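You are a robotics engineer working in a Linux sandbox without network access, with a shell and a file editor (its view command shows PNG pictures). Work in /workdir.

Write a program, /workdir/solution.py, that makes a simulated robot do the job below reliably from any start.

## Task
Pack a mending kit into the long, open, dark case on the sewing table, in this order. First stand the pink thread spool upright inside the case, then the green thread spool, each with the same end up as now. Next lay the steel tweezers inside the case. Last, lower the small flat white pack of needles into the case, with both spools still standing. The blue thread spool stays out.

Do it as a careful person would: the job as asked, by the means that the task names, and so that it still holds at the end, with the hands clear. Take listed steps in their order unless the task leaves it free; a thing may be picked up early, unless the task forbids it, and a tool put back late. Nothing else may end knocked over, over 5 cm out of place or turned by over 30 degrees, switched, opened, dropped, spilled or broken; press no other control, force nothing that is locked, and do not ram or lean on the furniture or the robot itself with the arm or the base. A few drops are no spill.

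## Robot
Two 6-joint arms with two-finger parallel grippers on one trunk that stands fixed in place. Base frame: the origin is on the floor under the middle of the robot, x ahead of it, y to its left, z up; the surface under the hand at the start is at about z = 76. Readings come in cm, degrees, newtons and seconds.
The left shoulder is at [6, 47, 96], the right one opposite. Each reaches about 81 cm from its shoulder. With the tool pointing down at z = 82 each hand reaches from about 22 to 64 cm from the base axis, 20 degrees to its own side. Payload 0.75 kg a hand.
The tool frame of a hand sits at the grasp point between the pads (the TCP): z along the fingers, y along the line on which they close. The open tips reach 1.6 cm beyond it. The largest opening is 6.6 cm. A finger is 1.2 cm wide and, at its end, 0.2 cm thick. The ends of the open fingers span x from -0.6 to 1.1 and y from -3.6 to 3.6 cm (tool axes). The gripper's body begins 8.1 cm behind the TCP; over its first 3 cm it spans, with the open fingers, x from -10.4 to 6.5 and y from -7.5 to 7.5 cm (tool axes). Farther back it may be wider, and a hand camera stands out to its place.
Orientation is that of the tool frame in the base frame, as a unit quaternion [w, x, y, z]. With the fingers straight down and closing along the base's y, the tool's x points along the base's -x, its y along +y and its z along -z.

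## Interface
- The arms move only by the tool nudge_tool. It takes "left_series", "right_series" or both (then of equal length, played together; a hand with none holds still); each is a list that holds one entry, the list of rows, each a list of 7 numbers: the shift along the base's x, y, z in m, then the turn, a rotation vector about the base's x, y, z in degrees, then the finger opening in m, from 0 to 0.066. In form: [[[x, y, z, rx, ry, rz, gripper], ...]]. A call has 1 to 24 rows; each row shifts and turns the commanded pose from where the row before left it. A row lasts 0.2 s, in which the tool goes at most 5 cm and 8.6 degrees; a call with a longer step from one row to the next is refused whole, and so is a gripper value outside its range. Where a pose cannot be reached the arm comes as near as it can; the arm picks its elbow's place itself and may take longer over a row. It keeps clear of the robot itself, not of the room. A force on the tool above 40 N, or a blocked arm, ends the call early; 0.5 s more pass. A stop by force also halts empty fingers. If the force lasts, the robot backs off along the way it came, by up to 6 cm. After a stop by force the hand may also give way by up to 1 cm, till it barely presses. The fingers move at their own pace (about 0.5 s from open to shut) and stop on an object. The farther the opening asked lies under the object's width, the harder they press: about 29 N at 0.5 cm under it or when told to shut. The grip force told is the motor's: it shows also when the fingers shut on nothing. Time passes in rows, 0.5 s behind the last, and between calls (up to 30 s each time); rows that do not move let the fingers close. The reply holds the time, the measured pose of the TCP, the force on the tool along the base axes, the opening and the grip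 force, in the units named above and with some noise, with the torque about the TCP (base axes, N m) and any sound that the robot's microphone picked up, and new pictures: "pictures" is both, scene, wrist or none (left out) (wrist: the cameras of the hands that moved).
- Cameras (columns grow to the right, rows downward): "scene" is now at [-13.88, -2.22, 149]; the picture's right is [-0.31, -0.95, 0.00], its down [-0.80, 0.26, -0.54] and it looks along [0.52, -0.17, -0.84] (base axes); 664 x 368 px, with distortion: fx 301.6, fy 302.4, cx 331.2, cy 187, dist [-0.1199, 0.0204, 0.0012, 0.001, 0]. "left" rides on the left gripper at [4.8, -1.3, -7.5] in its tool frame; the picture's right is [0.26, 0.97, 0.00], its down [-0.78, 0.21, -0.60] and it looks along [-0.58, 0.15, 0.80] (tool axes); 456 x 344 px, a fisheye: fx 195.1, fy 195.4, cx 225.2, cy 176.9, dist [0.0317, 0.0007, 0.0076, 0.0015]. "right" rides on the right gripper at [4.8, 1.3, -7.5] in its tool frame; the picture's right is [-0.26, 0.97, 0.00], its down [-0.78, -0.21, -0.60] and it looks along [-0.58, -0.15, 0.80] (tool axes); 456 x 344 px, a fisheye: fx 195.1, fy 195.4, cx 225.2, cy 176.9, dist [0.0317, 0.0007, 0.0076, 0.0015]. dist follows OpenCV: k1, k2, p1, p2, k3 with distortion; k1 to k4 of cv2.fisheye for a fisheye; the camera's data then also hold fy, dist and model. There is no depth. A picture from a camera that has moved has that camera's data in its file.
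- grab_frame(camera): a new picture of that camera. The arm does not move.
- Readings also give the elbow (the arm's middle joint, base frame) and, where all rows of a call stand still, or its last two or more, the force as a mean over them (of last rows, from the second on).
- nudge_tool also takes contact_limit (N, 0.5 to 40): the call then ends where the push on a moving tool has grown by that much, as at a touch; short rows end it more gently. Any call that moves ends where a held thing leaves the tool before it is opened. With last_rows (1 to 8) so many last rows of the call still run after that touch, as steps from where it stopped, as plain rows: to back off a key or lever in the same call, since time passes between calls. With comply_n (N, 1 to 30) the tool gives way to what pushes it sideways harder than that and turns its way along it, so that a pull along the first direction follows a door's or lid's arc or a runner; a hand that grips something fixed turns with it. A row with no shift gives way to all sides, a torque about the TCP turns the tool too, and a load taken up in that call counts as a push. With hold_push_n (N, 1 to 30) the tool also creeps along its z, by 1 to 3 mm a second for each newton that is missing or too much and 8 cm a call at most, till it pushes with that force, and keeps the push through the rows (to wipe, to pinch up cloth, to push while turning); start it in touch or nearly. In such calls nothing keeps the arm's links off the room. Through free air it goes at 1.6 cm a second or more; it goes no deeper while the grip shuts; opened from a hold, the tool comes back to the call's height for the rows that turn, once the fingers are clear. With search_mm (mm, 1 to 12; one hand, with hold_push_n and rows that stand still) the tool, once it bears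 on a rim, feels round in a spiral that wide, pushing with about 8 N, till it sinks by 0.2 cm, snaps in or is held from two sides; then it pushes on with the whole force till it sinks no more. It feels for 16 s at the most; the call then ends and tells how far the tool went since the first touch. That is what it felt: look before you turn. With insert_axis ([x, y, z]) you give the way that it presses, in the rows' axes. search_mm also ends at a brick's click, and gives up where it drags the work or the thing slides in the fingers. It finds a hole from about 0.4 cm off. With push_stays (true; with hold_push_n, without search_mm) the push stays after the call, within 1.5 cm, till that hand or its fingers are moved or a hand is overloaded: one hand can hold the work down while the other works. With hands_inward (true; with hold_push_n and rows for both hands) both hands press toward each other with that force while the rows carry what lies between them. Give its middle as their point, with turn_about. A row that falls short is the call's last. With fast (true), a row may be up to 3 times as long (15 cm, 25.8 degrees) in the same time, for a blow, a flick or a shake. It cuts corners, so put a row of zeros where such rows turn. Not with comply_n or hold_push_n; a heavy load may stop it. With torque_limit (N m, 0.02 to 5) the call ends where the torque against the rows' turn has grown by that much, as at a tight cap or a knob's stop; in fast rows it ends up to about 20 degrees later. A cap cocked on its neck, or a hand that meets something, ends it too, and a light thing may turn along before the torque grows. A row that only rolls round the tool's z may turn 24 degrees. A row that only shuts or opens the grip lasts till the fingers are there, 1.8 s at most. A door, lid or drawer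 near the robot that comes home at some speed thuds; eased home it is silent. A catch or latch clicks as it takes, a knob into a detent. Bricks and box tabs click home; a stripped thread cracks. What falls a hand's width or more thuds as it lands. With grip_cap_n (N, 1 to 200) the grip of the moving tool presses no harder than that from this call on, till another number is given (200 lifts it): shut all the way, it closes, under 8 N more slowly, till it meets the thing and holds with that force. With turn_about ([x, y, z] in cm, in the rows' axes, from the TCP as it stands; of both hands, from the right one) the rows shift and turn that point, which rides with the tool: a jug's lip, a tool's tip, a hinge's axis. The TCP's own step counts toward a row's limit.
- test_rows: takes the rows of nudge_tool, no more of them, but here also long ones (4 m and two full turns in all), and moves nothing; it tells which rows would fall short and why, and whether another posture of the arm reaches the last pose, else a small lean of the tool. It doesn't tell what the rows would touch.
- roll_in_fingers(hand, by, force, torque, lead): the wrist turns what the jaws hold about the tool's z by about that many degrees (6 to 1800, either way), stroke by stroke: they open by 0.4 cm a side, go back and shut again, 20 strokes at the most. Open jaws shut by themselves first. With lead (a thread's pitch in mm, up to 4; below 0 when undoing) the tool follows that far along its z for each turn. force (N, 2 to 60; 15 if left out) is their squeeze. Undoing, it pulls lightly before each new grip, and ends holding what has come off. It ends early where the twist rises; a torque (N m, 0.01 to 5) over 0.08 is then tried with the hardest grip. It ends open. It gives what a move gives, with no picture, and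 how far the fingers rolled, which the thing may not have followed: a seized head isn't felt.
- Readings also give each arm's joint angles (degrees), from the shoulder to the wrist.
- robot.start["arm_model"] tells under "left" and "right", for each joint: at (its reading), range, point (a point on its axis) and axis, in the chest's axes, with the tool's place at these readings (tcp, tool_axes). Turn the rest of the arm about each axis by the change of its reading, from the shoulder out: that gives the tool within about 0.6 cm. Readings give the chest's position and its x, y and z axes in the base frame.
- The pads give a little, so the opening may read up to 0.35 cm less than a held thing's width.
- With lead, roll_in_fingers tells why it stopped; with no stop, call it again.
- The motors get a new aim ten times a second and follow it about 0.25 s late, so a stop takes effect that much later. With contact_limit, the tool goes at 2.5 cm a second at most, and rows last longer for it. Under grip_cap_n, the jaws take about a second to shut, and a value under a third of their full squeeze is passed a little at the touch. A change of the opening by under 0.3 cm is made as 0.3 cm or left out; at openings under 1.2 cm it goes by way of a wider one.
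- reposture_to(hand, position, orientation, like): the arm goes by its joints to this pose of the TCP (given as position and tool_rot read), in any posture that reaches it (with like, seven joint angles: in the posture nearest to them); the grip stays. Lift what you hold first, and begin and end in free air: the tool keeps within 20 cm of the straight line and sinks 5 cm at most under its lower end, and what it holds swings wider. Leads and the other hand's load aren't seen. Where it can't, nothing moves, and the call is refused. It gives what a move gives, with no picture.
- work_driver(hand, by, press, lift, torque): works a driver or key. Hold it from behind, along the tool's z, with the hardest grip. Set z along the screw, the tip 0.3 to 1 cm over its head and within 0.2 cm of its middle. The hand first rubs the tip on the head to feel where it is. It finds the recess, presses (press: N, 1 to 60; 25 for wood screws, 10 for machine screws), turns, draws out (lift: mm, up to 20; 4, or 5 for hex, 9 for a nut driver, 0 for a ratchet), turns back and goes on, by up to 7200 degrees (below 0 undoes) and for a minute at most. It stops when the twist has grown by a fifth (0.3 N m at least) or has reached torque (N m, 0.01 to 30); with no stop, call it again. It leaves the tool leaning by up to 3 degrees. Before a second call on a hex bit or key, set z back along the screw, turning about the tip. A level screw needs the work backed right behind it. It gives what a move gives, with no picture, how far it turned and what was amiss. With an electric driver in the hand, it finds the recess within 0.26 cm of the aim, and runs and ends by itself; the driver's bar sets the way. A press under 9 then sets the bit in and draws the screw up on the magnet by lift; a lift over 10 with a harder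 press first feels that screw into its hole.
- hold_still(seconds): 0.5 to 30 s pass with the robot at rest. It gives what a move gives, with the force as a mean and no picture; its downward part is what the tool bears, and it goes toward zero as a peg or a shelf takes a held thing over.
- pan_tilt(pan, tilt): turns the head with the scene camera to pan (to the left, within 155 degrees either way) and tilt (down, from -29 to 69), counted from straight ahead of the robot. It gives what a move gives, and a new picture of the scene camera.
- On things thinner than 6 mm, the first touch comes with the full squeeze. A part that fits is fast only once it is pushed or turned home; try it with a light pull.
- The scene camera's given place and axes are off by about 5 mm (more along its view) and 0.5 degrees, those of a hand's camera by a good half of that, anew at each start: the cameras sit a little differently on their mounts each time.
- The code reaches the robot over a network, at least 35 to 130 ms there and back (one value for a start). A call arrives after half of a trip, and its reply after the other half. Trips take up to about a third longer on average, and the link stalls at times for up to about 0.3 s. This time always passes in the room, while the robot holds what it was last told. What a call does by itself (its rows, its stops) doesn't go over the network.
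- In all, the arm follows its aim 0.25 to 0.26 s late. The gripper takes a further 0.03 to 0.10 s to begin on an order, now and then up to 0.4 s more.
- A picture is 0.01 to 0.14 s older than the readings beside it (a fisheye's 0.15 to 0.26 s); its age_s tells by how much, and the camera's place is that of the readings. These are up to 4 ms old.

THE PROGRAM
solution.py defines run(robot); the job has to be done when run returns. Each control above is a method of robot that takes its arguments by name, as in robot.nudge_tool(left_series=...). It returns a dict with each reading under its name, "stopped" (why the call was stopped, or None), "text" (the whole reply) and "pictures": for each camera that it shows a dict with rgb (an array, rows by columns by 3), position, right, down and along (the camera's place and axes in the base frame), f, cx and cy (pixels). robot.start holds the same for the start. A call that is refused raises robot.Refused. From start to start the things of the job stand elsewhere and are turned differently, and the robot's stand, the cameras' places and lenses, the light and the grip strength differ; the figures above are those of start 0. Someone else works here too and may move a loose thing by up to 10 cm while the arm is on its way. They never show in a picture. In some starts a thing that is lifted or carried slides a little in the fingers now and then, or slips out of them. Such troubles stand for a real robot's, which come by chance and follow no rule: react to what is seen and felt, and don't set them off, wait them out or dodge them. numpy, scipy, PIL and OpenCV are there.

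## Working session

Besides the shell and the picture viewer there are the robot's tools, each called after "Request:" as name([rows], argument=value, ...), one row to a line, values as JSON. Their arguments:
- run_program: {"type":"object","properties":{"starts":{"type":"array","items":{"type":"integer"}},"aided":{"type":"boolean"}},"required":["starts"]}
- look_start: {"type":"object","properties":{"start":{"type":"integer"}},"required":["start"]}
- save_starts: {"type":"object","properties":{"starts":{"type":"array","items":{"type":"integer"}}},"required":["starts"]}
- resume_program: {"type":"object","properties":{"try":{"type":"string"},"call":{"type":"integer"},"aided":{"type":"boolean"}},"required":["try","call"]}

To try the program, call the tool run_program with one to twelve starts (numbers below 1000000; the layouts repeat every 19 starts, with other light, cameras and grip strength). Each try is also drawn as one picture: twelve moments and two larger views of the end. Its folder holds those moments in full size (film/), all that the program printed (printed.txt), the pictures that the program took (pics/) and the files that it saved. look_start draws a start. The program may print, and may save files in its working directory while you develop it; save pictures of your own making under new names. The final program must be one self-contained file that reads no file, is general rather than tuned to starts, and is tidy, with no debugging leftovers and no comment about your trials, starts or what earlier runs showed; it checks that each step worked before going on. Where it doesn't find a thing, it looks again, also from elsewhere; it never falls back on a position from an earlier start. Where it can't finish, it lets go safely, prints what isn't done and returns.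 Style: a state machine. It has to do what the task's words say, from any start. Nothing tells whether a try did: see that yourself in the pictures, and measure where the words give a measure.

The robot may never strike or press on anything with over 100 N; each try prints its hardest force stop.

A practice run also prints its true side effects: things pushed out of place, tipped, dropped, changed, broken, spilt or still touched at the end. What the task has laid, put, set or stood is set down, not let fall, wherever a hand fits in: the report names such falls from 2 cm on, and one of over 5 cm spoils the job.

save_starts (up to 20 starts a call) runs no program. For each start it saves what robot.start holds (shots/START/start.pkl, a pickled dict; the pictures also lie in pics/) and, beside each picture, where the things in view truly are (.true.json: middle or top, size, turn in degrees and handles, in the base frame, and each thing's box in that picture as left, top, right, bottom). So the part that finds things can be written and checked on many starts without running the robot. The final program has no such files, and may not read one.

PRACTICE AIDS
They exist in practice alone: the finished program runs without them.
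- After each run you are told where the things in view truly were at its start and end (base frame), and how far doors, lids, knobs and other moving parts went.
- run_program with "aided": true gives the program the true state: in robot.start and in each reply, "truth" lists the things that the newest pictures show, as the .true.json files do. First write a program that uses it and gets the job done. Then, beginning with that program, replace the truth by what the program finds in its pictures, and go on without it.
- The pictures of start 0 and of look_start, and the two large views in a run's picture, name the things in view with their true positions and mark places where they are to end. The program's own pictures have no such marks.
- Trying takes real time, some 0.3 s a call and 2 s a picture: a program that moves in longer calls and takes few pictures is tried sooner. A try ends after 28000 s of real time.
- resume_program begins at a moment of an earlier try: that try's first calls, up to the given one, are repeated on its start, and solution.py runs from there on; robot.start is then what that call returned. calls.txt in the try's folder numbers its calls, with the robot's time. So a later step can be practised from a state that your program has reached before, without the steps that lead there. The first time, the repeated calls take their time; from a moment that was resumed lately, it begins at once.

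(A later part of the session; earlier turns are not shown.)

```bash
cd /workdir; sed -n 331,640p src/p3_see.py
```

```text
        if name == 'fingers':
            return to_camera
        return to_camera @ self.frames(name, states[:, SLOTS[name]] if poses is None else poses)

    @staticmethod
    def facing(name, frames):
        """Frames that turn a spool's outline toward the camera."""
        if name not in SPOOLS:
            return np.eye(4)[None]
        x, y, _ = -np.einsum('nji,nj->in', frames[:, :3, :3], frames[:, :3, 3])
        return frame_of(np.zeros(3), turn(2, np.degrees(np.arctan2(y, x))))

    # Matching outlines

    def match(self, view, name, states, poses=None, screens=()):
        """For each state or pose: how well each stroke matches, from -1 to 1 or nan if it is hidden;
        which strokes are edges; and how much lightness adds to their tint."""
        outline = finger_outline(view.opening) if name == 'fingers' else OUTLINES[name]
        frames = self.relative(view, name, states, poses)
        if name in SPOOLS:
            frames = frames @ self.facing(name, frames)
        showing = view.showing(outline, frames)
        steps = np.moveaxis(view.steps(outline, frames, name in ('fingers', self.held)), -1, 0)
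        contrasts = sum(step * weights for step, weights in zip(steps, outline[:, TINT].T.astype(np.float32)))
        contrasts[~showing] = np.nan
        if len(screens):
            camera = self.cameras(view, states[:1])[0]
            contrasts[blocked(camera[:3, 3], placed(camera @ frames, outline[:, POINT]), screens)] = np.nan
        shine = np.zeros_like(contrasts)
        if name == 'tweezers':
            # Steel may look lighter or darker than what it lies on, but it does so on both of its sides.
            lighter = (steps[0] + steps[1] + steps[2]) / 3 + 0 * contrasts
            shine = np.sign(lighter[:, ::2] + lighter[:, 1::2]).repeat(2, 1) / 0.3
            contrasts += shine * lighter
        return np.clip(contrasts, -1, 1), showing, shine

    def score(self, view, name, states, poses=None, screens=()):
        """How well a thing matches, up to 1. What is mostly hidden cannot match well."""
        contrasts, showing, _ = self.match(view, name, states, poses, screens)
        seen = ~np.isnan(contrasts)
        if name in ORDER + SPOOLS:
            contrasts = np.fmin(contrasts[:, ::2], contrasts[:, 1::2]).repeat(2, 1)
        return np.where(seen, contrasts, 0).sum(1) / np.maximum(0.6 * seen.sum(1) + 0.4 * showing.sum(1), 1)

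    def eye(self, view, state):
        return self.cameras(view, state[None])[0, :3, 3]

    def in_range(self, view, state, poses, slant=2.2):
        """Whether each place on the table is near enough, and not seen at too flat an angle."""
        x, y, height = self.eye(view, state) - TABLE * UP
        return np.hypot(np.linalg.norm(poses[..., :2] - [x, y], axis=-1), height) < min(view.range, slant * height)

    def share_in_view(self, view, name, state):
        if name in SIZE and name != 'case' and not self.in_range(view, state, self.pose(name), 5 if name in SPOOLS else 2.5):
            return 0.
        contrasts, showing, _ = self.match(view, name, state[None], None, self.screens(name))
        return np.sum(~np.isnan(contrasts)) / max(showing.sum(), 1)

    def align(self, view, state, key, names):
        """The state with one camera's errors changed so that these things match best."""
        slot = SLOTS[key]
        root = np.linalg.cholesky(self.cov[slot, slot]).T

        def score(draws):
            states = np.tile(state, (len(draws), 1))
            states[:, slot] += draws @ root
            return sum((2 if name == 'case' else 1) * self.score(view, name, states) for name in names) \
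                - 0.01 * np.sum(draws ** 2, 1)

        aligned = state.copy()
        aligned[slot] += climb(score, self.rng.normal(0, 1.2, (4000, 6)), 0.3 * np.eye(6), self.rng, 7)[0] @ root
        return aligned

    def candidates(self, view, name, state, centre, radius):
        """A grid of poses on the table, within the radius and the camera's range."""
        along, across, turning = STRIDES[name]
        offsets = grid(np.arange(-radius, radius, along), np.arange(-radius, radius, across), [0])
        offsets = offsets[np.linalg.norm(offsets, axis=1) < radius]
        x0, x1, y0, y1 = FREE_TOP
        for yaw in np.arange(0, 180, turning):
            points = from_frame((*centre[:2], yaw), offsets)
            x, y, _ = to_frame(self.pose('machine'), points).T
            poses = points[self.in_range(view, state, points) & (x > x0) & (x < x1) & (y > y0) & (y < y1)] + yaw * UP
            yield from np.array_split(poses, len(poses) // 20000 + 1) if len(poses) else ()

    def knob_candidates(self, view, state):
        """Poses of the machine that put its knob on something red."""
        points = grid(np.arange(20, 120, 0.6), np.arange(-110, 110, 0.6), KNOB[2:])
        pixels = view.project(placed(np.linalg.inv(self.cameras(view, state[None])), points))
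        redness = np.concatenate([view.colours(part)[0] for part in np.array_split(pixels, 4, 1)]) @ (WARM + BLUE / 3)
        points = points[np.argsort(-np.nan_to_num(redness))[:500]]
        for yaw in np.arange(0, 360, STRIDES['machine'][2]):
            yield (points - turn(2, yaw) @ KNOB) * [1, 1, 0] + yaw * UP

    def free(self, name, poses):
        """Whether the thing could be at these poses, for the machine and the other things."""
        if name in ('machine', self.held):
            return np.ones(len(poses), bool)
        others = fixed_solids(self.pose('machine')) + [
            thing_solid(other, self.pose(other), TABLE, 0.6) for other in self.loose([name]) if other in SPOOLS]
        along = np.linspace(-0.3, 0.3, 5) * (SIZE[name][0] - SIZE[name][1]) * (name != 'case')
        return clearance(np.moveaxis(placed(self.frames(name, poses), grid(along, [0], [0.4])), 0, -1), others) > 0

    def search(self, view, name, state, batches, centre=None, thorough=True):
        """The pose that matches best, from the best of the batches, and its score. Ties go to the centre."""
        def score(poses):
            scores = self.score(view, name, state[None], poses, screens) - ~self.free(name, poses)
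            return scores if centre is None else scores - 0.06 * np.tanh(np.linalg.norm(
                (poses - centre) * [0.5, 0.5, 0.05 * (name not in SPOOLS or name == self.held)], axis=1))

        screens, starts = self.screens(name), []
        for poses in batches:
            starts.append(poses[np.argsort(-self.score(view, name, state[None], poses))[:600 if name in SPOOLS else 40]])
        if not starts:
            return centre, 0.
        starts = np.vstack(starts)
        steps = np.diag([0.25, 0.25, 3.]) * (1.5 if name == 'case' else 1)
        pose, best = climb(score, starts, steps, self.rng)
        if name != 'tweezers' or not thorough:
            return pose, best
        # Their sides match nearly as well when they are shifted along, or turned end for end.
        shifted = from_frame(pose, grid(np.arange(-3, 3.1, 0.2), [0], pose[2] + np.array([0, 180])))
        return climb(score, shifted, steps / 3, self.rng)

    def locate(self, view, name, state, wanted):
        """Where a thing is in the picture, or None: first where it should be, then round about."""
        expected = self.pose(name)
        if name == self.held:
            self.loosen(name, (0.2, 0.2, 3))
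            pose, score = self.search(view, name, state, [expected + self.rng.normal(size=(1500, 3)) * [0.5, 0.5, 8]], expected)
            self.debug(name, 1, pose, score, pose, 0)
            return pose if score > REFUTED else None
        if name not in self.known:
            pose, score = self.search(view, name, state, self.knob_candidates(view, state) if name == 'machine' else
                                      self.candidates(view, name, state, self.pose('machine'), 62))
            self.debug(name, 'new', pose, score)
            return pose if score > DISCOVERED else None
        share = self.share_in_view(view, name, state)
        if share < (0.1 if name == 'case' else 0.25):
            return None
        draws = expected + self.rng.normal(size=(400, 3)) * [0.4, 0.4, 2]
        near, near_score = self.search(view, name, state, [draws], expected, share > 0.9)
        quality = near_score * (0.6 + 0.4 / share)
        far, far_score = near, 0
        if quality < 0.85 and name != 'machine' and share > (0.45 if wanted or name == 'case' else 0.7):
            far, far_score = self.search(view, name, state, self.candidates(view, name, state, expected, 12))
        self.debug(name, share, near, near_score, far, far_score)
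        if far_score > max(DISCOVERED, quality + 0.12 + 0.8 * (1 - share) * (name == 'tweezers')):
            return far
        if quality > CONFIRMED and (near_score > REFUTED or name == 'case'):
            return near
        if quality < REFUTED:
            self.missed.add(name)
        return None

    def debug(self, *a):
        pass

    # Updates

    def reset(self, name, pose, spread):
        slot = SLOTS[name]
        self.cov[slot], self.cov[:, slot] = 0, 0
        self.cov[slot, slot], self.mean[slot] = np.diag(np.square(spread)), pose
        self.known.add(name)

    def loosen(self, key, spread):
        self.cov[SLOTS[key], SLOTS[key]] += np.diag(np.square(spread))

    def age(self, arm):
        """Forget an arm's slack by as much as the arm has travelled."""
        slot, keep = SLOTS[arm.hand, 'slack'], np.exp((self.travelled[arm.hand] - arm.travelled - 0.5) / 30)
        self.travelled[arm.hand] = arm.travelled
        self.mean[slot] *= keep
        self.cov[slot] *= keep
        self.cov[:, slot] *= keep
        self.loosen((arm.hand, 'slack'), SLACK * np.sqrt(1 - keep ** 2))

    def around(self, state):
        """The state, and a small step from it along each unknown."""
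        return state + 0.05 * np.eye(len(state) + 1, len(state), -1)

    def surprise(self, view, name, state, pose):
        """By how many standard deviations a thing's place in the picture differs from the expected one."""
        ends = [[0, 0, 0]] if name in SPOOLS else [[-SIZE[name][0] / 2, 0, 0], [SIZE[name][0] / 2, 0, 0]]
        expected = placed(self.relative(view, name, self.around(self.mean)), ends).transpose(1, 0, 2).reshape(-1, 3 * len(ends))
        gap = placed(self.relative(view, name, state[None], pose[None]), ends).ravel() - expected[0]
        slopes = (expected[1:] - expected[0]) / 0.05
        noise = (0.5 if name == 'case' else 0.25) + 0.002 * np.linalg.norm(expected[0]) + 0.3 * (name == 'tweezers')
        return np.sqrt(gap @ np.linalg.solve(slopes.T @ self.cov @ slopes + noise ** 2 * np.eye(len(gap)), gap))

    def measure(self, view, name, state, reach):
        """The edges of a thing within reach (cm, but no less than two pixels) of where the state puts them."""
        outline = finger_outline(view.opening) if name == 'fingers' else OUTLINES[name].copy()
        frame = self.relative(view, name, state[None])[0]
        contrasts, _, shine = self.match(view, name, state[None], None, self.screens(name))
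        outline[:, TINT] += shine[0, :, None] * LIGHT
        outline = outline[~np.isnan(contrasts[0])]
        outline[:, :TINT] = outline[:, :TINT] @ self.facing(name, frame[None])[0, :3, :3].T
        if not len(outline):
            return (np.zeros((0, 3)),) * 3
        scale = view.lens['f'] / np.linalg.norm(placed(frame[None], outline[:, POINT]), axis=0).mean()
        pixels = np.ceil(max(2, reach * scale * (3 if name == 'case' else 1)))
        return view.edges(outline, frame, pixels, name in ('fingers', self.held))

    def fit(self, view, names, state):
        """Update the filter with the edges of these things, starting from a state that nearly fits them."""
        for reach, tolerance in ((0.35, 6), (0.25, 3), (0.15, 2), (0.1, 1.5)):
            found = {name: self.measure(view, name, state, reach) for name in names}
            found = {name: edges for name, edges in found.items() if len(edges[0]) > 3}
            if not found:
                return
            for _ in range(3):
                rows = []
                for name, (points, pixels, normals) in found.items():
                    seen = placed(self.relative(view, name, self.around(state)), points)
                    misses = np.sum((view.project(seen) - pixels) * normals, -1)
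                    blur = np.hypot(0.7, (0.15 if name == 'machine' else 0.04) * view.lens['f'] / np.linalg.norm(seen[:, 0], axis=0))
                    weights = 1 / np.hypot(blur, misses[0] / tolerance)
                    block = np.c_[(misses[1:] - misses[0]).T / 0.05, misses[0]] * weights[:, None]
                    # All edges of a thing may lie too far out or in by the same half pixel or so.
                    total = weights @ weights
                    rows.append(block - np.outer(weights, weights @ block) / total * (1 - (1 + 0.4 * total) ** -0.5))
                slopes, misses = np.vstack(rows)[:, :-1], np.vstack(rows)[:, -1]
                gain = np.linalg.solve(slopes @ self.cov @ slopes.T + np.eye(len(misses)), slopes @ self.cov).T
                state = self.mean + gain @ (slopes @ (state - self.mean) - misses)
        cov = self.cov - gain @ slopes @ self.cov
        self.mean, self.cov = state, (cov + cov.T) / 2

    def prepare(self, picture, arm):
        """The view of a picture. A hand camera's mount is fitted to the fingers, which are then left out."""
        view = View(picture, arm)
        if not arm:
            self.loosen('scene', (0.05, 0.05, 0.05, 0.1, 0.1, 0.1))
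            return view
        self.age(arm)
        mount = arm.hand, 'mount'
        if self.holder is not arm and arm.opening > 2:
            unsure = np.diag(self.cov)[SLOTS[mount]][:3].max() > 0.1 ** 2
            self.fit(view, ['fingers'], self.align(view, self.mean, mount, ['fingers']) if unsure else self.mean)
        levels = finger_points(arm.opening).reshape(-1, 2, 5, 3)
        hulls = [levels[k:k + 2, side].reshape(-1, 3) for k in range(len(levels) - 1) for side in (0, 1)]
        view.cover(self.relative(view, 'fingers', self.mean[None])[0], hulls)
        return view

    def look(self, picture, arm=None, wanted=()):
        """Take in a picture, with a wider search for the wanted things. Returns the things that it shows."""
        view = self.prepare(picture, arm)
        state, seen, self.missed = self.mean.copy(), [], set()
        if arm:
            anchors = [name for name in ['case'] + self.loose() if name in self.known]
            if self.unsure(arm) and anchors:
                state = self.align(view, state, (arm.hand, 'joints'), anchors)
        for name in ('machine', 'case', 'green', 'blue', 'pink', 'pack', 'tweezers'):
            if name == 'machine' and arm or name != 'machine' and 'machine' not in self.known \
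                    or name == self.held and (arm is not self.holder or name == 'tweezers') or name not in (*self.known, *wanted):
                continue
            pose = self.locate(view, name, state, name in wanted)
            if pose is None:
                continue
            if name in self.known:
                half_turns = 180 * round((pose[2] - self.pose(name)[2]) / 180)
                if name == 'tweezers':
                    self.mean[SLOTS[name]][2] += half_turns
                else:
                    pose[2] -= half_turns
            if name not in self.known or name not in ('machine', self.held) and self.surprise(view, name, state, pose) > 3.5:
                self.moved(name, pose, state)
                if name == 'tweezers':
                    self.glimpse = self.eye(view, state)[:2]
            state[SLOTS[name]] = pose
            seen.append(name)
        self.fit(view, seen, state)
        for name in seen:
            self.loosen(name, np.linalg.norm(self.relative(view, name, self.mean[None])[0, :3, 3]) * np.array([0.003, 0.003, 0.01]) * (name != 'machine'))
        # A lamp's reflection can look like the tweezers, but it does not stay put when the camera moves.
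        if 'tweezers' in seen and self.glimpse is not None:
            if np.linalg.norm(self.eye(view, self.mean)[:2] - self.glimpse) < 6:
                seen.remove('tweezers')
            else:
                self.glimpse = None
        return seen

    def moved(self, name, pose, state):
        """A thing is at a new place. What is in the case goes with it."""
        self.debug(name, 'MOVED', pose - self.pose(name) if name in self.known else None)
        for other in self.loose() if name == 'case' else ():
            if self.in_case(other):
                x, y, _ = from_frame(pose, to_frame(self.pose('case'), self.pose(other)))
                state[SLOTS[other]] = x, y, self.pose(other)[2] + pose[2] - self.pose('case')[2]
                self.reset(other, state[SLOTS[other]], (1, 1, 5))
        self.reset(name, pose, SPREADS[name])

    def take(self, name, arm):
        """The arm has gripped the thing."""
        self.age(arm)
        tool = self.tools(arm.hand, arm.joints, self.mean[None])[0]
        frame = np.linalg.inv(tool) @ self.frames(name, self.pose(name)[None])[0]
        tilt = np.degrees(np.arctan2(-frame[0, 2], -frame[2, 2]))
        self.held, self.holder, self.heading = name, arm, 180 * (frame[1, 1] < 0)
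        self.reset(name, (frame[0, 3], frame[2, 3], tilt), (0.3, 0.3, 3))

    def release(self):
        """The held thing is no longer in the fingers: it is to be looked for under them."""
        self.age(self.holder)
        self.reset(self.held, self.carried()[[X, Y, YAW]], (0.4, 0.4, 5))
        self.held = self.holder = None
        self.loosen('case', (0.15, 0.15, 0.5))
```

```bash
cd /workdir; cat src/p4_arm.py; cat devrun.py; cat sm.sh; cat calls.py
```

```text
# ----------------------------------------------------------------------------------- moving an arm

# Friction makes each joint trail its aim by about this much, on the side it came from.
PLAY = np.array([0.08, 1.0, 0.22, 0.08, 0.12, 0.1])
MAX_ROWS = 24


class Setback(Exception):
    """A step did not go as planned."""


class Arm:
    """Moves one arm along joint paths, and leads each joint by its play so that it really gets there."""

    def __init__(self, robot, hand):
        self.robot, self.hand = robot, hand
        self.signs = np.array([-1, 1, 1, -1, 1, -1]) if hand == 'left' else np.ones(6)
        self.grip = FULL_OPEN
        self.position, self.travelled = np.array(robot.start[f'{hand}_position'], float), 0.
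        self.read(robot.start)
        self.aim, self.side, self.offset = self.joints, np.zeros(6), np.zeros(6)

    def read(self, reply):
        w, x, y, z = reply[f'{self.hand}_tool_rot']
        position = np.array(reply[f'{self.hand}_position'], float)
        self.travelled += np.linalg.norm(position - self.position)
        self.position, self.axes = position, Rotation.from_quat([x, y, z, w]).as_matrix()
        angles = np.delete(reply[f'{self.hand}_joint angles'], 2) * self.signs - [0, 0, 90, 0, 0, 0]
        self.joints = inverse(self.hand, self.position, self.axes, angles)
        self.opening = reply[f'{self.hand}_opening']

    def checked(self, reply):
        self.read(reply)
        if reply['stopped'] or 'short by' in reply['text']:
            self.aim, self.side, self.offset = None, np.zeros(6), np.zeros(6)
            raise Setback(f'the {self.hand} arm was stopped: {reply["stopped"] or "out of reach"}')
        return reply

    def reposture(self, joints):
        """Go by the joints. This also makes the commanded pose known, after a call that ended early."""
        position, axes = forward(self.hand, joints)
        x, y, z, w = Rotation.from_matrix(axes).as_quat().tolist()
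        like = np.insert((joints + [0, 0, 90, 0, 0, 0]) * self.signs, 2, 0)
        self.side = np.clip((joints - self.joints) / 2, -1, 1)
        self.checked(self.robot.reposture_to(hand=self.hand, position=position.tolist(),
                                             orientation=[w, x, y, z], like=like.tolist()))
        self.aim = joints
        self.offset = self.aim - self.joints - PLAY * self.side

    def send(self, rows, **options):
        rows = [[*map(float, row), self.grip / 100] for row in rows]
        return self.checked(self.robot.nudge_tool(**{f'{self.hand}_series': [rows]}, **options))

    def follow(self, path, step):
        """Go through the joint angles of the path, at most step cm a row."""
        if self.aim is None:
            self.reposture(self.joints)
        aims, last = [self.aim], self.joints
        for joints in path:
            self.side = np.clip(self.side + (joints - last) / 0.08, -1, 1)
            aims.append(joints + self.offset + PLAY * self.side)
            last = joints
        aims = np.vstack([aims[0]] + [joint_line(a, b, 0.25) for a, b in zip(aims, aims[1:])])
        shifts, turns = self.steps(aims)
        lengths = np.maximum(np.linalg.norm(shifts, axis=1) / step, np.linalg.norm(turns, axis=1) / 7)
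        lengths = np.r_[0, np.cumsum(lengths + 1e-9)]
        marks = np.linspace(0, lengths[-1], int(lengths[-1]) + 2)
        shifts, turns = self.steps(np.stack([np.interp(marks, lengths, angles) for angles in aims.T], 1))
        rows = np.vstack([np.c_[shifts / 100, turns], np.zeros(6)])
        self.aim = aims[-1]
        for k in range(0, len(rows), MAX_ROWS):
            self.send(rows[k:k + MAX_ROWS])
        trust = 1. if len(rows) > 5 else 0.7
        self.offset += trust * (np.clip(self.aim - self.joints - PLAY * self.side, -3, 3) - self.offset)

    def steps(self, joints):
        positions, axes = forward(self.hand, joints)
        return np.diff(positions, axis=0), spin_of(axes[1:] @ np.swapaxes(axes[:-1], -1, -2))

    def travel(self, route):
        """Go along the corners of a route. Rows cannot lead the wrist through its straight posture."""
        path = []
        for start, end in zip(route, route[1:]):
            if min(start[4], end[4]) < 10 and max(start[4], end[4]) > -10:
                if path:
                    self.follow(np.vstack(path), 3.5)
                path = []
                self.reposture(end + self.offset)
            else:
                path.append(joint_line(start, end))
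        if path:
            self.follow(np.vstack(path), 3.5)

    def slide_to(self, joints, step):
        """Take the tool in a straight line to where these joint readings have it."""
        position, axes = forward(self.hand, joints)
        share = np.linspace(0, 1, int(np.linalg.norm(position - self.position) / 1.5) + 2)[1:, None]
        between = Rotation.from_rotvec(share * spin_of(axes @ self.axes.T), degrees=True).as_matrix() @ self.axes
        self.follow(inverse(self.hand, self.position + share * (position - self.position), between, self.joints), step)

    def set_grip(self, opening, **options):
        self.grip = float(np.clip(opening, 0, FULL_OPEN))
        self.send(np.zeros((3, 6)), **options)

    def picture(self):
        return self.send(np.zeros((1, 6)), pictures='wrist')['pictures'][self.hand]

import sys,pickle,time,traceback; sys.path.insert(0,'/workdir')
import numpy as np, core as C
np.set_printoptions(precision=1,suppress=True,linewidth=170,sign=' ')
class Log:
    def __init__(s,robot): s.r=robot; s.start=robot.start; s.Refused=robot.Refused; s.log=[('start',{},robot.start,{})]; s.job=None; s.tag=''; s.notes=[]
    def note(s,*a): s.notes.append(f'{len(s.log)-1:3d} '+' '.join(map(str,a)))
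    def __getattr__(s,k):
        def f(**a):
            meta=dict(tag=s.tag,name=s.job and s.job.name,held=s.job and s.job.world.held)
            try: r=getattr(s.r,k)(**a)
            except s.Refused as e: s.log.append((k,a,str(e),meta)); raise
            s.log.append((k,a,r,meta))
            for w in('sound','thud','click'):
                if w in r['text']: s.note('TEXT',[l for l in r['text'].split('\n') if w in l]); break
            return r
        return f
def traced(job,robot):
    robot.job=job; W=job.world; sc={}; ev=[]
    for n in 'survey calibrate search plan approach descend grasp carry replan lower set_down inspect finish recover give_up'.split():
        def mk(n,f):
            def g():
                robot.tag=n; t=time.process_time()
                try: o=f()
                except (C.Setback,robot.Refused) as e: robot.note('SETBACK in',n,e); raise
                a=job.arm
                if n in('plan','replan') and o!=job.finish: robot.note(f'{n} {job.name} {a.hand} pick',job.pick,'place',job.place,'%.0fs'%(time.process_time()-t))
                if n=='grasp': robot.note('opening',a.opening)
                if n=='lower': robot.note('place',job.place)
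                return o
            return g
        setattr(job,n,mk(n,getattr(job,n)))
    def dbg(n,*a):
        if isinstance(a[0],str) and a[0]=='MOVED':
            if a[1] is not None: ev.append(f'{n} MOVED {a[1]}')
        elif isinstance(a[0],str): sc[n]='n%.2f'%a[2]
        else: sc[n]='%.0f%% %.2f'%(100*a[0],a[2])+('/%.2f'%a[4] if a[4] else '')
    W.debug=dbg; look=W.look; robot.looks=[]
    def lk(pic,arm=None,wanted=()):
        sc.clear(); ev.clear(); t=time.process_time(); wanted=set(wanted); seen=look(pic,arm,wanted)
        i=max(k for k,l in enumerate(robot.log) if isinstance(l[2],dict) and any(p is pic for p in l[2].get('pictures',{}).values()))
        robot.looks.append(dict(i=i,n=len(robot.notes),tag=robot.tag,name=job.name,hand=arm and arm.hand,wanted=wanted,seen=seen,sc=dict(sc),ev=list(ev),t=time.process_time()-t,
            mean=W.mean.copy(),cov=W.cov.copy(),known=set(W.known),held=W.held,heading=W.heading,holder=W.holder and (W.holder.hand,W.holder.joints.copy()),
            arm=arm and dict(hand=arm.hand,joints=arm.joints.copy(),opening=arm.opening,position=arm.position.copy(),axes=arm.axes.copy(),travelled=arm.travelled)))
        return seen
    W.look=lk
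def run(robot):
    robot=Log(robot)
    try:
        job=C.Job(robot); traced(job,robot); job.run()
    finally:
        pickle.dump(robot.log,open('log.pkl','wb')); pickle.dump((robot.notes,robot.looks),open('looks.pkl','wb'))
cd /workdir; for r in runs/$1_start*; do r=${r#runs/}; echo == $r; python rep.py $r | grep -E "SETBACK|MOVED|TILT|TEXT" | cut -c1-${2:-170}; done
import sys,pickle,types,numpy as np,core as C
np.set_printoptions(precision=1,suppress=True,linewidth=170,sign=' ')
log=pickle.load(open(f'runs/{sys.argv[1]}/log.pkl','rb')); arms={h:C.Arm(types.SimpleNamespace(start=log[0][2]),h) for h in C.HANDS}
for i,(k,a,r,m) in enumerate(log[:int(sys.argv[3])+1]):
    if not isinstance(r,dict): print(i,k,r[:150]); continue
    for arm in arms.values(): arm.read(r)
    h=a.get('hand') or [x for x in C.HANDS if x+'_series' in a]
    if i<int(sys.argv[2]) or not h: continue
    h=h if isinstance(h,str) else h[0]; rows=np.array(a.get(h+'_series',[[[0]*7]])[0]); A=arms[h]
    print(i,m['tag'][:4],h[0],k[:3],len(rows),rows[:,:3].sum(0)*100,'pos',A.position,'F',np.array(r[h+'_contact_force']).round(0),'o',A.opening,'q',A.joints.round(0),(r['stopped'] or '')[:40])
```

```bash
cd /workdir; cat src/p5_job.py
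```

```text
# ------------------------------------------------------------------------------------------ the job

MAX_SETBACKS = 14
SQUEEZE = 22
# Where the head looks for the machine, as (pan, tilt).
GLANCES = ((0, 50), (35, 42), (-35, 42), (0, 35), (70, 42), (-70, 42))
# The middle of the free part of the table, and points that together cover the table, in the machine's frame.
WORK_AREA = np.array([-6., -20, TABLE])
LOOKOUTS = np.vstack([grid((-14, 0, 13), (-9, -27, -45), [TABLE + 1]), grid([-14], (10, 28, 45), [TABLE + 1])])


class Job:
    """The state machine. Each state does one step, checks it, and returns the next state."""

    def __init__(self, robot):
        self.robot = robot
        self.rng = np.random.default_rng(0)
        self.world = World(self.rng)
        self.arms = {hand: Arm(robot, hand) for hand in HANDS}
        self.rest = {hand: self.rest_posture(arm) for hand, arm in self.arms.items()}
        self.first_views = [(robot.start['pictures'][hand], Arm(robot, hand)) for hand in HANDS]
        self.packed = []
        self.doubted = set()            # things that have to be seen before the work goes on
        self.eyes = []                  # where the hand cameras have looked from
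        self.setbacks = 0
        self.arm = self.name = None     # the arm at work, and the thing it works on
        self.pick = self.place = None   # the planned holds
        self.case_then = None           # where the case stood when the place was planned
        self.way = None                 # the hold on whose way out the tool is

    def run(self):
        state = self.survey
        while state:
            try:
                state = state()
            except (Setback, self.robot.Refused) as trouble:
                print(f'Setback: {trouble}')
                self.setbacks += 1
                state = self.recover if self.setbacks <= MAX_SETBACKS else self.give_up

    # States

    def survey(self):
        """Look over the table from the head, with the arms out of the way."""
        for arm in self.arms.values():
            self.park(arm)
        for pan, tilt in GLANCES:
            if 'machine' not in self.world.known:
                self.glance(pan, tilt, ['machine'])
        if 'machine' not in self.world.known:
            raise Setback('cannot find the sewing table')
        x, y, z = from_frame(self.world.pose('machine'), WORK_AREA) - self.robot.start['pictures']['scene']['position']
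        self.glance(*np.degrees([np.arctan2(y, x), np.arctan2(-z, np.hypot(x, y))]), SIZE)
        while self.first_views:
            self.world.look(*self.first_views.pop(), set(SIZE) - self.world.known)
        self.doubted |= {'case', *ORDER} - self.world.known
        if self.world.glimpse is not None:
            self.doubted.add('tweezers')
        return self.calibrate

    def calibrate(self):
        """Let each hand's camera see known things, till it is clear how its tool truly stands."""
        for name in ('case', *ORDER):
            for arm in self.arms.values():
                if name in self.world.known and not self.world.held and self.world.unsure(arm):
                    self.look_at(self.world.spot(name)[:3] + UP, [arm.hand])
        return self.search

    def search(self):
        """Look for what is in doubt with the hand cameras: where it should be, then all over the table."""
        for name in ('case', *ORDER):
            points = list(from_frame(self.world.pose('machine'), LOOKOUTS))
            if 'case' in self.world.known:
                points += list(from_frame(self.world.pose('case'), grid((-7, 7), [0], [FLOOR + 1])))
            last = self.world.pose(name)[:2] if self.world.pose(name).any() else points[0][:2]
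            points.sort(key=lambda point: -np.linalg.norm(point[:2] - last))
            while not self.confirm(name):
                self.world.known.discard(name)
                if not points:
                    raise Setback(f'cannot find the {TITLE[name]}')
                self.look_at(points.pop())
        return self.replan if self.world.held else self.plan

    def plan(self):
        """Choose the hand, the grip and the place for the next thing."""
        self.packed = [name for name in self.packed if self.world.in_case(name)]
        names = [name for name in ORDER if name not in self.packed]
        if not names:
            return self.finish
        self.name = names[0]
        grips = {}
        for k, name in enumerate(names):
            solids = self.world.solids(names[:k + 1], self.world.in_case(name))
            grips[name] = {(hand, tilt): entry for hand in HANDS for tilt, entry in
                           table_holds(name, hand, self.world.spot(name), solids, self.rng).items()}
        own = grips[self.name]
        if not own:
            raise Setback(f'no way to grip the {TITLE[self.name]}')
        costs = {name: self.grip_costs(found) for name, found in grips.items()}
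        hand, self.place = self.choose(costs)
        grip = hand, self.place[TILT]
        if costs[self.name][grip] >= REGRASP_COST:
            grip, self.place = self.stopover({key: entry[0] for key, entry in own.items()}, grip)
        self.use(grip[0])
        self.pick = own[grip][1]
        return self.approach

    def approach(self):
        """Hover over the thing and look at it again."""
        self.arm.set_grip(pick_opening(self.name))
        self.hover(self.pick)
        self.aim_at_thing()
        return self.descend

    def descend(self):
        """Come close to the thing and look once more."""
        self.move_along(self.pick, first_leg(self.name) + 1.5)
        self.aim_at_thing()
        return self.grasp

    def grasp(self):
        """Take the thing and lift it."""
        self.move_along(self.pick, first_leg(self.name), tolerance=0.2)
        self.move_along(self.pick, 0, tolerance=0.2)
        self.arm.set_grip(0, grip_cap_n=SQUEEZE)
        self.check_grip()
        self.world.take(self.name, self.arm)
        self.withdraw()
        self.check_grip()
        return self.carry

    def carry(self):
        """Hover over the place, and look at it and at the thing in the fingers."""
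        self.hover(self.place)
        self.aim_at_place()
        return self.lower

    def replan(self):
        """Choose another place for the thing in the hand: in the case, or else on the table."""
        costs = {name: self.grip_costs({}) for name in ORDER if name not in self.packed}
        costs[self.name] = {(self.arm.hand, self.world.held_tilt()): 0.}
        try:
            self.place = self.choose(costs)[1]
        except Setback:
            self.place = self.table_place()
        return self.carry

    def lower(self):
        """Bring the thing close to its support and look once more."""
        self.move_along(self.place, HOVER - 1, tolerance=0.2)
        self.move_along(self.place, 4., tolerance=0.25)
        self.aim_at_place()
        return self.set_down

    def set_down(self):
        """Let the thing touch, open the fingers and draw them out."""
        self.move_along(self.place, 1., tolerance=0.2)
        self.move_along(self.place, -0.1, tolerance=0.25)
        self.check_grip()
        self.arm.set_grip(self.opening_at(self.place))
        self.world.release()
        if self.place[Z] > TABLE:
            self.packed.append(self.name)
        self.doubted |= {self.name, *self.packed}
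        self.withdraw()
        return self.inspect

    def inspect(self):
        """See that the thing is where it was put, and that all that was packed before is still in place."""
        if not self.world.held:
            self.arm.set_grip(FULL_OPEN)
        self.look()
        return self.search

    def finish(self):
        for arm in self.arms.values():
            self.park(arm)
        print('The kit is packed.')

    def recover(self):
        """Get the tool clear after a setback, and go on from what is known now."""
        if self.world.held and not self.gripping():
            self.world.release()
            self.doubted |= set(self.packed)
        if self.name:
            self.doubted |= {'case', self.name} - {self.world.held}
            if not self.world.held and self.way is not None:
                self.arm.set_grip(self.opening_at(self.way))
            self.withdraw()
        return self.inspect if self.arm and self.world.known >= self.doubted else self.survey

    def give_up(self):
        """Put down what is in the hand, get clear, and tell what is not done."""
        try:
            self.withdraw()
            if self.world.held and self.gripping():
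                self.place = self.table_place()
                self.hover(self.place)
                self.set_down()
            for arm in self.arms.values():
                arm.set_grip(FULL_OPEN)
                self.park(arm)
        except (Setback, self.robot.Refused) as trouble:
            print(f'Could not get clear: {trouble}')
        undone = [TITLE[name] for name in ORDER if name not in self.packed or name in self.doubted]
        print('Not packed, or not seen to be: ' + (', '.join(undone) or 'nothing'))

    # Planning

    @staticmethod
    def grip_costs(grips):
        """What each hand and tilt costs beyond the best grip. Any can be had by way of a second grasp."""
        least = min([cost for cost, _ in grips.values()], default=0)
        return {(hand, tilt): min(grips.get((hand, tilt), [np.inf])[0] - least, REGRASP_COST)
                for hand in HANDS for tilt in TILTS}

    def choose(self, grip_costs):
        """The hand and the hold in the case for the first of these things, with room for the others."""
        choices, hands = {}, []
        self.case_then = self.world.pose('case')
        solids = self.world.solids(list(grip_costs), open_case=True)
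        for name, costs in grip_costs.items():
            found = []
            for hand in sorted({hand for hand, _ in costs}):
                by_tilt = {tilt: cost for (other, tilt), cost in costs.items() if other == hand}
                found.append(case_holds(name, hand, self.case_then, solids, by_tilt, self.rng, self.world.foot(name)))
                hands += [hand] * len(found[-1][1]) * (name == self.name)
            choices[name] = tuple(np.concatenate(part) for part in zip(*found))
        if not hands:
            raise Setback(f'no room in the case for the {TITLE[self.name]}')
        k = choose_place(choices, self.rng)
        return hands[k], choices[self.name][0][k]

    def stopover(self, grips, wanted):
        """The grip and the place on the table from which the thing can be taken with the wanted grip."""
        solids = self.world.solids([self.name])
        spots = table_spots(self.name, self.world.pose('machine'), solids, self.world.pose(self.name))
        grip, place = plan_regrasp(self.name, grips, wanted, spots, solids, self.rng)
        if grip is None:
            raise Setback(f'no place on the table to take the {TITLE[self.name]} anew')
        return grip, place

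    def table_place(self):
        """A hold that puts the held thing on the table, as near as may be."""
        solids, tilts = self.world.solids(), np.array([self.world.held_tilt()])
        for spot in table_spots(self.name, self.world.pose('machine'), solids, self.arm.position):
            found = table_holds(self.name, self.arm.hand, spot, solids, self.rng, tilts, self.world.foot(self.name), 0)
            for cost, hold in found.values():
                if cost < REGRASP_COST:
                    return hold
        raise Setback(f'no place on the table for the {TITLE[self.name]}')

    def opening_at(self, hold):
        return release_opening(self.name) if hold[Z] > TABLE else pick_opening(self.name)

    # Moving

    @staticmethod
    def rest_posture(arm):
        """Raised and drawn in, and turned outward so that the head sees the table."""
        outward = np.sign(SHOULDER[arm.hand][1])
        waist = outward * max(outward * arm.joints[0], 15)
        position = SHOULDER[arm.hand] + turn(2, waist) @ [18, 0, 20]
        return inverse(arm.hand, position, tool_axes(waist, 0))

    def park(self, arm):
        rest = self.rest[arm.hand]
        if np.abs(arm.joints - rest).max() < 8:
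            return
        if 'machine' in self.world.known:
            self.travel(arm, rest)
        else:
            arm.reposture(arm.joints)
            arm.travel([arm.joints, np.r_[arm.joints[0], rest[1:5], arm.joints[5]], rest])

    def use(self, hand):
        """Work with this hand from now on, with the other one out of the way."""
        if self.arm and self.arm.hand != hand:
            self.park(self.arm)
        self.arm = self.arms[hand]

    def travel(self, arm, goal):
        offsets = self.world.offsets(arm.hand)
        route = plan_route(arm.hand, arm.joints + offsets, goal, arm.opening, self.world.solids(),
                           self.world.load(), self.rng)
        if route is None:
            raise Setback(f'no free way for the {arm.hand} arm')
        self.way = None
        arm.travel(np.array(route) - offsets)

    def posture(self, hold, back, like):
        """The true joint angles at which the tool is so far back from a hold."""
        pose = hold_pose(self.name, self.arm.hand, hold, back, self.world.foot(self.name))
        return self.world.joints_for(self.arm.hand, *pose, like)

    def reading(self, hold, back):
        return self.posture(hold, back, self.arm.joints) - self.world.offsets(self.arm.hand)

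    def distance_to(self, joints):
        return np.linalg.norm(forward(self.arm.hand, joints)[0] - self.arm.position)

    def hover(self, hold):
        self.travel(self.arm, self.posture(hold, HOVER, self.posture(hold, 0, None)))
        self.way = hold

    def move_along(self, hold, back, tolerance=None):
        """Move on a hold's way out; with a tolerance, go on till the readings agree."""
        self.way, corner = hold, first_leg(self.name)
        now = min(np.arange(0, HOVER, 0.5), key=lambda mark: self.distance_to(self.reading(hold, mark)))
        if min(back, now) + 0.3 < corner < max(back, now) - 0.3:
            self.arm.slide_to(self.reading(hold, corner), 1. if now < corner else 1.5)
        goal = self.reading(hold, back)
        self.arm.slide_to(goal, 1. if back < corner else 1.5)
        for _ in range(0 if tolerance is None else 3 if back > 0 else 1):
            if self.distance_to(goal) > tolerance:
                self.arm.slide_to(goal, 1.)

    def withdraw(self):
        if self.way is not None:
            self.move_along(self.way, HOVER)

    def gripping(self):
        return 0.5 * SIZE[self.name][1] < self.arm.opening < SIZE[self.name][1] + 0.4

    def check_grip(self):
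        if not self.gripping():
            raise Setback(f'the {TITLE[self.name]} is not in the fingers')

    # Looking

    def glance(self, pan, tilt, wanted):
        reply = self.robot.pan_tilt(pan=float(pan), tilt=float(np.clip(tilt, 0, 68)))
        self.world.look(reply['pictures']['scene'], None, wanted)

    def look(self, *wanted):
        self.doubted -= set(self.world.look(self.arm.picture(), self.arm, self.doubted.union(wanted)))
        self.eyes.append(self.arm.position + self.arm.axes @ LENS)

    def look_at(self, point, hands=HANDS):
        """Look at a point from a new place, if there is one within reach."""
        hands = sorted(hands, key=lambda hand: np.linalg.norm(SHOULDER[hand] - point) - 30 * (self.arms[hand] is self.arm))
        for arm in [self.arm] if self.world.held else [self.arms[hand] for hand in hands]:
            goal = vantage(arm.hand, arm.joints, point, arm.opening, self.world.solids(),
                           self.world.solids(open_case=True), self.world.load(), self.eyes[-3:], self.rng)
            if goal is not None:
                self.use(arm.hand)
                self.travel(arm, goal)
                return self.look()

    def confirm(self, name):
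        """Whether a thing is beyond doubt, after looking at its place from up to three sides."""
        for _ in range(3):
            if name in self.doubted & self.world.known:
                self.look_at(self.world.spot(name)[:3] + UP)
        return name not in self.doubted

    def aim_at_thing(self):
        """Look, and bring the planned grasp up to date."""
        self.look(self.name)
        spot, hold, is_spool = self.world.spot(self.name), self.pick.copy(), self.name in SPOOLS
        hold[:3] = spot[:3]
        hold[YAW] += 0 if is_spool else wrap(spot[3] - hold[YAW], 180)
        if self.name in self.world.missed or np.linalg.norm(hold[:2] - self.pick[:2]) > 3 \
                or abs(hold[YAW] - self.pick[YAW]) > 15:
            raise Setback(f'the {TITLE[self.name]} is not where it was')
        steps = np.array([0, 0, 0, 3 * is_spool, 0, 0, is_spool, 0.1, 0.15, 0.15])
        self.pick = self.refit(hold, steps, self.world.solids([self.name], self.world.in_case(self.name)))

    def aim_at_place(self):
        """Look, and bring the planned place up to date."""
        self.look()
        self.check_grip()
        in_case, is_flat = self.place[Z] > TABLE, self.name not in SPOOLS
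        hold, case = self.place.copy(), self.world.pose('case')
        hold[TILT] = self.world.held_tilt()
        if in_case:
            hold[:3] = from_frame(case, to_frame(self.case_then, hold[:3]))
            hold[YAW] += case[2] - self.case_then[2]
        if in_case and 'case' in self.world.missed or np.linalg.norm(hold[:2] - self.place[:2]) > 2:
            raise Setback('the case is not where it was')
        steps = np.array([0.25, 0.25, 0.1 * is_flat * in_case, 2, 0, is_flat, is_flat, 0, 0, 0])
        self.place, self.case_then = self.refit(hold, steps, self.world.solids(open_case=in_case)), case

    def refit(self, hold, steps, solids):
        hold = polish(self.name, self.arm.hand, hold, steps, self.opening_at(hold), solids, self.rng,
                      self.world.foot(self.name))
        if hold is None:
            raise Setback(f'there is too little room round the {TITLE[self.name]}')
        return hold


def run(robot):
    Job(robot).run()
```

```bash
cd /workdir; python calls.py 013_start21 78 100; echo; python calls.py 013_start40 18 27; echo; python calls.py 013_start28 57 66; python calls.py 013_start28 162 172
```

```text
78 lowe l nud 2 [ 0.1 -0.1  0.1] pos [ 70.9  64.   89.5] F [-23.  -4.  -0.] o 2.27 q [ 10.  56. -54.  17.  62. 145.] 
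79 lowe l nud 5 [ 0.1 -0.1 -5.6] pos [ 70.8  63.8  83.9] F [-18.  -3.   2.] o 2.27 q [ 10.  61. -53.  17.  60. 144.] 
80 lowe l nud 1 [ 0.  0.  0.] pos [ 70.8  63.8  83.9] F [-18.  -4.   4.] o 2.27 q [ 10.  61. -53.  17.  60. 144.] 
81 set_ l nud 2 [ 0.   0.1 -0.8] pos [ 70.8  63.9  83. ] F [-21.  -4.   3.] o 2.27 q [ 10.  62. -53.  17.  59. 143.] 
82 set_ l nud 4 [ 0.1  0.  -2.3] pos [ 70.9  63.9  80.7] F [-32.  -5.   3.] o 2.27 q [ 10.  64. -54.  18.  58. 143.] 
83 set_ l nud 3 [-0.2 -0.  -1.3] pos [ 70.9  64.   79.7] F [ 2.  1.  5.] o 2.27 q [ 10.  65. -54.  18.  57. 142.] 
84 set_ l nud 3 [ 0.  0.  0.] pos [ 71.   64.   80.1] F [-30.  -4.   1.] o 3.96 q [ 10.  65. -55.  18.  57. 142.] 
85 set_ l nud 7 [ 0.2  0.2  5.8] pos [ 70.8  63.8  82.5] F [20.  4. -7.] o 3.96 q [ 10.  62. -54.  17.  59. 143.] 
86 set_ l nud 7 [-0.3  0.1  8.2] pos [ 71.   64.2  90.3] F [-4. -1. -9.] o 3.96 q [ 10.  56. -56.  17.  64. 145.] 
87 insp l nud 3 [ 0.  0.  0.] pos [ 71.1  64.2  91. ] F [-30.  -6.  -5.] o 6.55 q [ 10.  56. -57.  17.  64. 146.] stopped in row 3 (left hand): the force 
88 reco l nud 3 [ 0.  0.  0.] pos [ 71.1  64.2  90.8] F [ 10.   1.   4.] o 4.0 q [ 10.  56. -56.  17.  64. 145.] 
89 reco l rep 1 [ 0  0  0] pos [ 70.8  64.2  89.9] F [-34.  -6.  -2.] o 4.0 q [ 10.  56. -55.  17.  64. 145.] 
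90 reco l nud 3 [ 0.  -0.3  1.6] pos [ 70.8  64.   89.5] F [ 34.   7.   2.] o 4.0 q [ 10.  57. -55.  17.  64. 145.] 
91 insp l nud 3 [ 0.  0.  0.] pos [ 70.7  63.9  89. ] F [-28.  -5.  -3.] o 6.59 q [ 10.  57. -54.  17.  63. 145.] stopped in row 2 (left hand): the force 
92 reco l nud 3 [ 0.  0.  0.] pos [ 70.7  63.9  88.7] F [ 23.   4.   3.] o 3.92 q [ 10.  57. -54.  17.  63. 145.] 
93 reco l rep 1 [ 0  0  0] pos [ 70.7  63.9  88.2] F [-5.  0.  3.] o 3.92 q [ 10.  57. -54.  17.  62. 145.] 
94 reco l nud 4 [ 0.2  0.1  3.3] pos [ 70.5  63.8  88.1] F [26.  4. -3.] o 3.92 q [ 10.  57. -54.  16.  63. 145.] 
95 insp l nud 3 [ 0.  0.  0.] pos [ 70.5  63.8  88.1] F [-25.  -5.  -4.] o 6.59 q [ 10.  57. -53.  16.  62. 145.] stopped in row 1 (left hand): the force 
96 reco l nud 3 [ 0.  0.  0.] pos [ 70.5  63.8  88.2] F [-15.  -3.  -3.] o 4.03 q [ 10.  57. -53.  17.  62. 145.] 
97 reco l rep 1 [ 0  0  0] pos [ 70.4  63.8  87.5] F [ 6.  0.  5.] o 4.03 q [ 10.  57. -53.  17.  62. 145.] 
98 reco l nud 4 [ 0.5  0.2  4.2] pos [ 70.6  63.9  88.1] F [ 1.  1. -9.] o 4.03 q [ 10.  57. -54.  17.  63. 145.] 
99 insp l nud 3 [ 0.  0.  0.] pos [ 70.6  63.9  88.4] F [-3.  0. -8.] o 6.59 q [ 10.  57. -54.  17.  63. 145.] 
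100 insp l nud 1 [ 0.  0.  0.] pos [ 70.6  63.9  88.4] F [ 2.  0. -7.] o 6.59 q [ 10.  57. -54.  17.  63. 146.] 

18 carr l nud 17 [ 16.4   0.8   3.5] pos [ 67.2  67.8  90.7] F [-31.  -9.  -2.] o 2.07 q [ 14.  54. -54.  15.  70. 138.] 
19 carr l nud 1 [ 0.  0.  0.] pos [ 67.2  67.8  90.7] F [-29.  -8.  -2.] o 2.07 q [ 14.  54. -54.  15.  70. 138.] 
20 lowe l nud 3 [-0.5 -1.8 -2. ] pos [ 66.8  66.2  88.8] F [-30.  -8.  -2.] o 2.07 q [ 14.  54. -51.  13.  70. 139.] 
21 lowe l nud 2 [ 0.2  0.1  0.4] pos [ 67.   66.2  89.2] F [-34.  -8.  -4.] o 2.07 q [ 14.  55. -53.  13.  71. 138.] 
22 lowe l nud 3 [ 0.  -0.   1.9] pos [ 66.8  66.2  88.6] F [ 37.   9.   0.] o 2.07 q [ 14.  55. -52.  14.  71. 138.] 
23 lowe l nud 2 [ 0.  -0.1  0.5] pos [ 66.7  66.2  88.4] F [-24.  -6.  -5.] o 2.07 q [ 14.  55. -52.  14.  71. 138.] stopped in row 1 (left hand): the force 
24 reco l rep 1 [ 0  0  0] pos [ 66.7  66.2  87.9] F [ 1.  1.  5.] o 2.07 q [ 14.  55. -52.  14.  71. 138.] 
25 reco l nud 4 [ 0.3 -0.1  3.3] pos [ 66.6  66.1  87.9] F [10.  3. -8.] o 2.07 q [ 14.  55. -52.  14.  71. 138.] 
26 insp l nud 1 [ 0.  0.  0.] pos [ 66.5  66.1  87.9] F [ -6.  -1. -10.] o 2.07 q [ 14.  55. -52.  14.  71. 139.] 
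27 carr l nud 2 [-1.8 -1.2  0.6] pos [ 64.9  65.   88.9] F [ 34.   8.   0.] o 2.07 q [ 13.  49. -43.  14.  69. 132.] 

57 gras l nud 5 [ 0.1 -0.1  3.9] pos [ 32.2   4.5  81.5] F [ 3. -4. -9.] o 2.4 q [-50.  53. -34. -20.  91. -48.] 
58 gras l nud 7 [-0.1  0.1  7.7] pos [ 32.3   4.2  89.3] F [ -2.   3. -10.] o 2.4 q [-50.  48. -40. -21. 100. -52.] 
59 carr l nud 24 [20.8 -0.3  1. ] pos [ 52.9   3.6  92.1] F [-15.  15.  -1.] o 2.4 q [-46.  49. -48.  11.  67. 106.] 
60 carr l nud 7 [ 5.  -0.7 -1. ] pos [ 57.9   3.   91. ] F [-21.  20.  -1.] o 2.4 q [-45.  54. -50.  18.  56. 143.] 
61 carr l nud 1 [ 0.  0.  0.] pos [ 58.    2.9  91.1] F [-26.  24.  -3.] o 2.4 q [-45.  54. -51.  18.  56. 144.] 
62 lowe l nud 3 [-0.   0.5  1.6] pos [ 57.9   3.3  90. ] F [-19.  19.  -4.] o 2.4 q [-45.  54. -49.  19.  55. 144.] stopped in row 3 (left hand): the force 
63 reco l rep 1 [ 0  0  0] pos [ 57.9   3.4  89.5] F [-1.  0.  3.] o 2.4 q [-45.  54. -49.  19.  55. 144.] 
64 reco l nud 4 [ 0.1  0.2  3.2] pos [ 57.8   3.7  89.3] F [ 28. -28.  -1.] o 2.4 q [-44.  54. -48.  18.  55. 145.] 
65 insp l nud 1 [ 0.  0.  0.] pos [ 57.8   3.7  89.3] F [ 26. -26.  -2.] o 2.4 q [-44.  54. -48.  18.  55. 145.] 
66 carr l nud 2 [-0.6 -1.   1.9] pos [ 57.3   2.9  91. ] F [-3.  3. -9.] o 2.4 q [-46.  52. -48.  23.  55. 137.] 
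162 lowe l nud 1 [ 0.  0.  0.] pos [ 56.7   8.4  83.3] F [-21.  12.   2.] o 0.78 q [ -33.   60.  -53.  -16.   70. -109.] 
163 set_ l nud 3 [-0.  -0.2 -2.4] pos [ 56.8   8.3  80.8] F [-31.  21.   2.] o 0.78 q [ -33.   63.  -54.  -16.   68. -110.] 
164 set_ l nud 2 [-0.1 -0.  -0.6] pos [ 56.6   8.2  80.1] F [-30.  20.   2.] o 0.78 q [ -33.   64.  -54.  -16.   68. -110.] 
165 set_ l nud 3 [ 0.2  0.  -1. ] pos [ 56.7   8.1  79.1] F [-25.  14.   2.] o 0.78 q [ -33.   66.  -56.  -16.   68. -110.] 
166 set_ l nud 3 [ 0.  0.  0.] pos [ 56.7   8.1  78.8] F [14. -9.  3.] o 1.68 q [ -33.   66.  -56.  -16.   68. -110.] 
167 set_ l nud 5 [ 0.2  0.1  3.7] pos [ 56.6   8.2  80.2] F [ 20. -13.  -7.] o 1.68 q [ -33.   64.  -56.  -16.   69. -110.] 
168 set_ l nud 8 [-0.2  0.2  9.6] pos [ 56.7   8.2  82.8] F [-1.  2.  4.] o 1.68 q [ -33.   61.  -54.  -16.   70. -111.] stopped in row 3 (left hand): the force 
169 reco l nud 3 [ 0.  0.  0.] pos [ 56.7   8.2  82.7] F [-2.  2.  3.] o 1.68 q [ -33.   61.  -54.  -16.   70. -111.] 
170 reco l rep 1 [ 0  0  0] pos [ 56.6   8.2  82.1] F [-9.  6.  3.] o 1.68 q [ -33.   62.  -54.  -16.   70. -111.] 
171 reco l nud 7 [ 0.2  0.   8.8] pos [ 56.5   8.4  88.1] F [ 19. -13.  -4.] o 1.68 q [ -33.   55.  -52.  -15.   72. -112.] 
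172 insp l nud 3 [ 0.  0.  0.] pos [ 56.4   8.6  88.1] F [ 25. -17.  -2.] o 6.6 q [ -33.   55.  -52.  -15.   72. -112.] 
```

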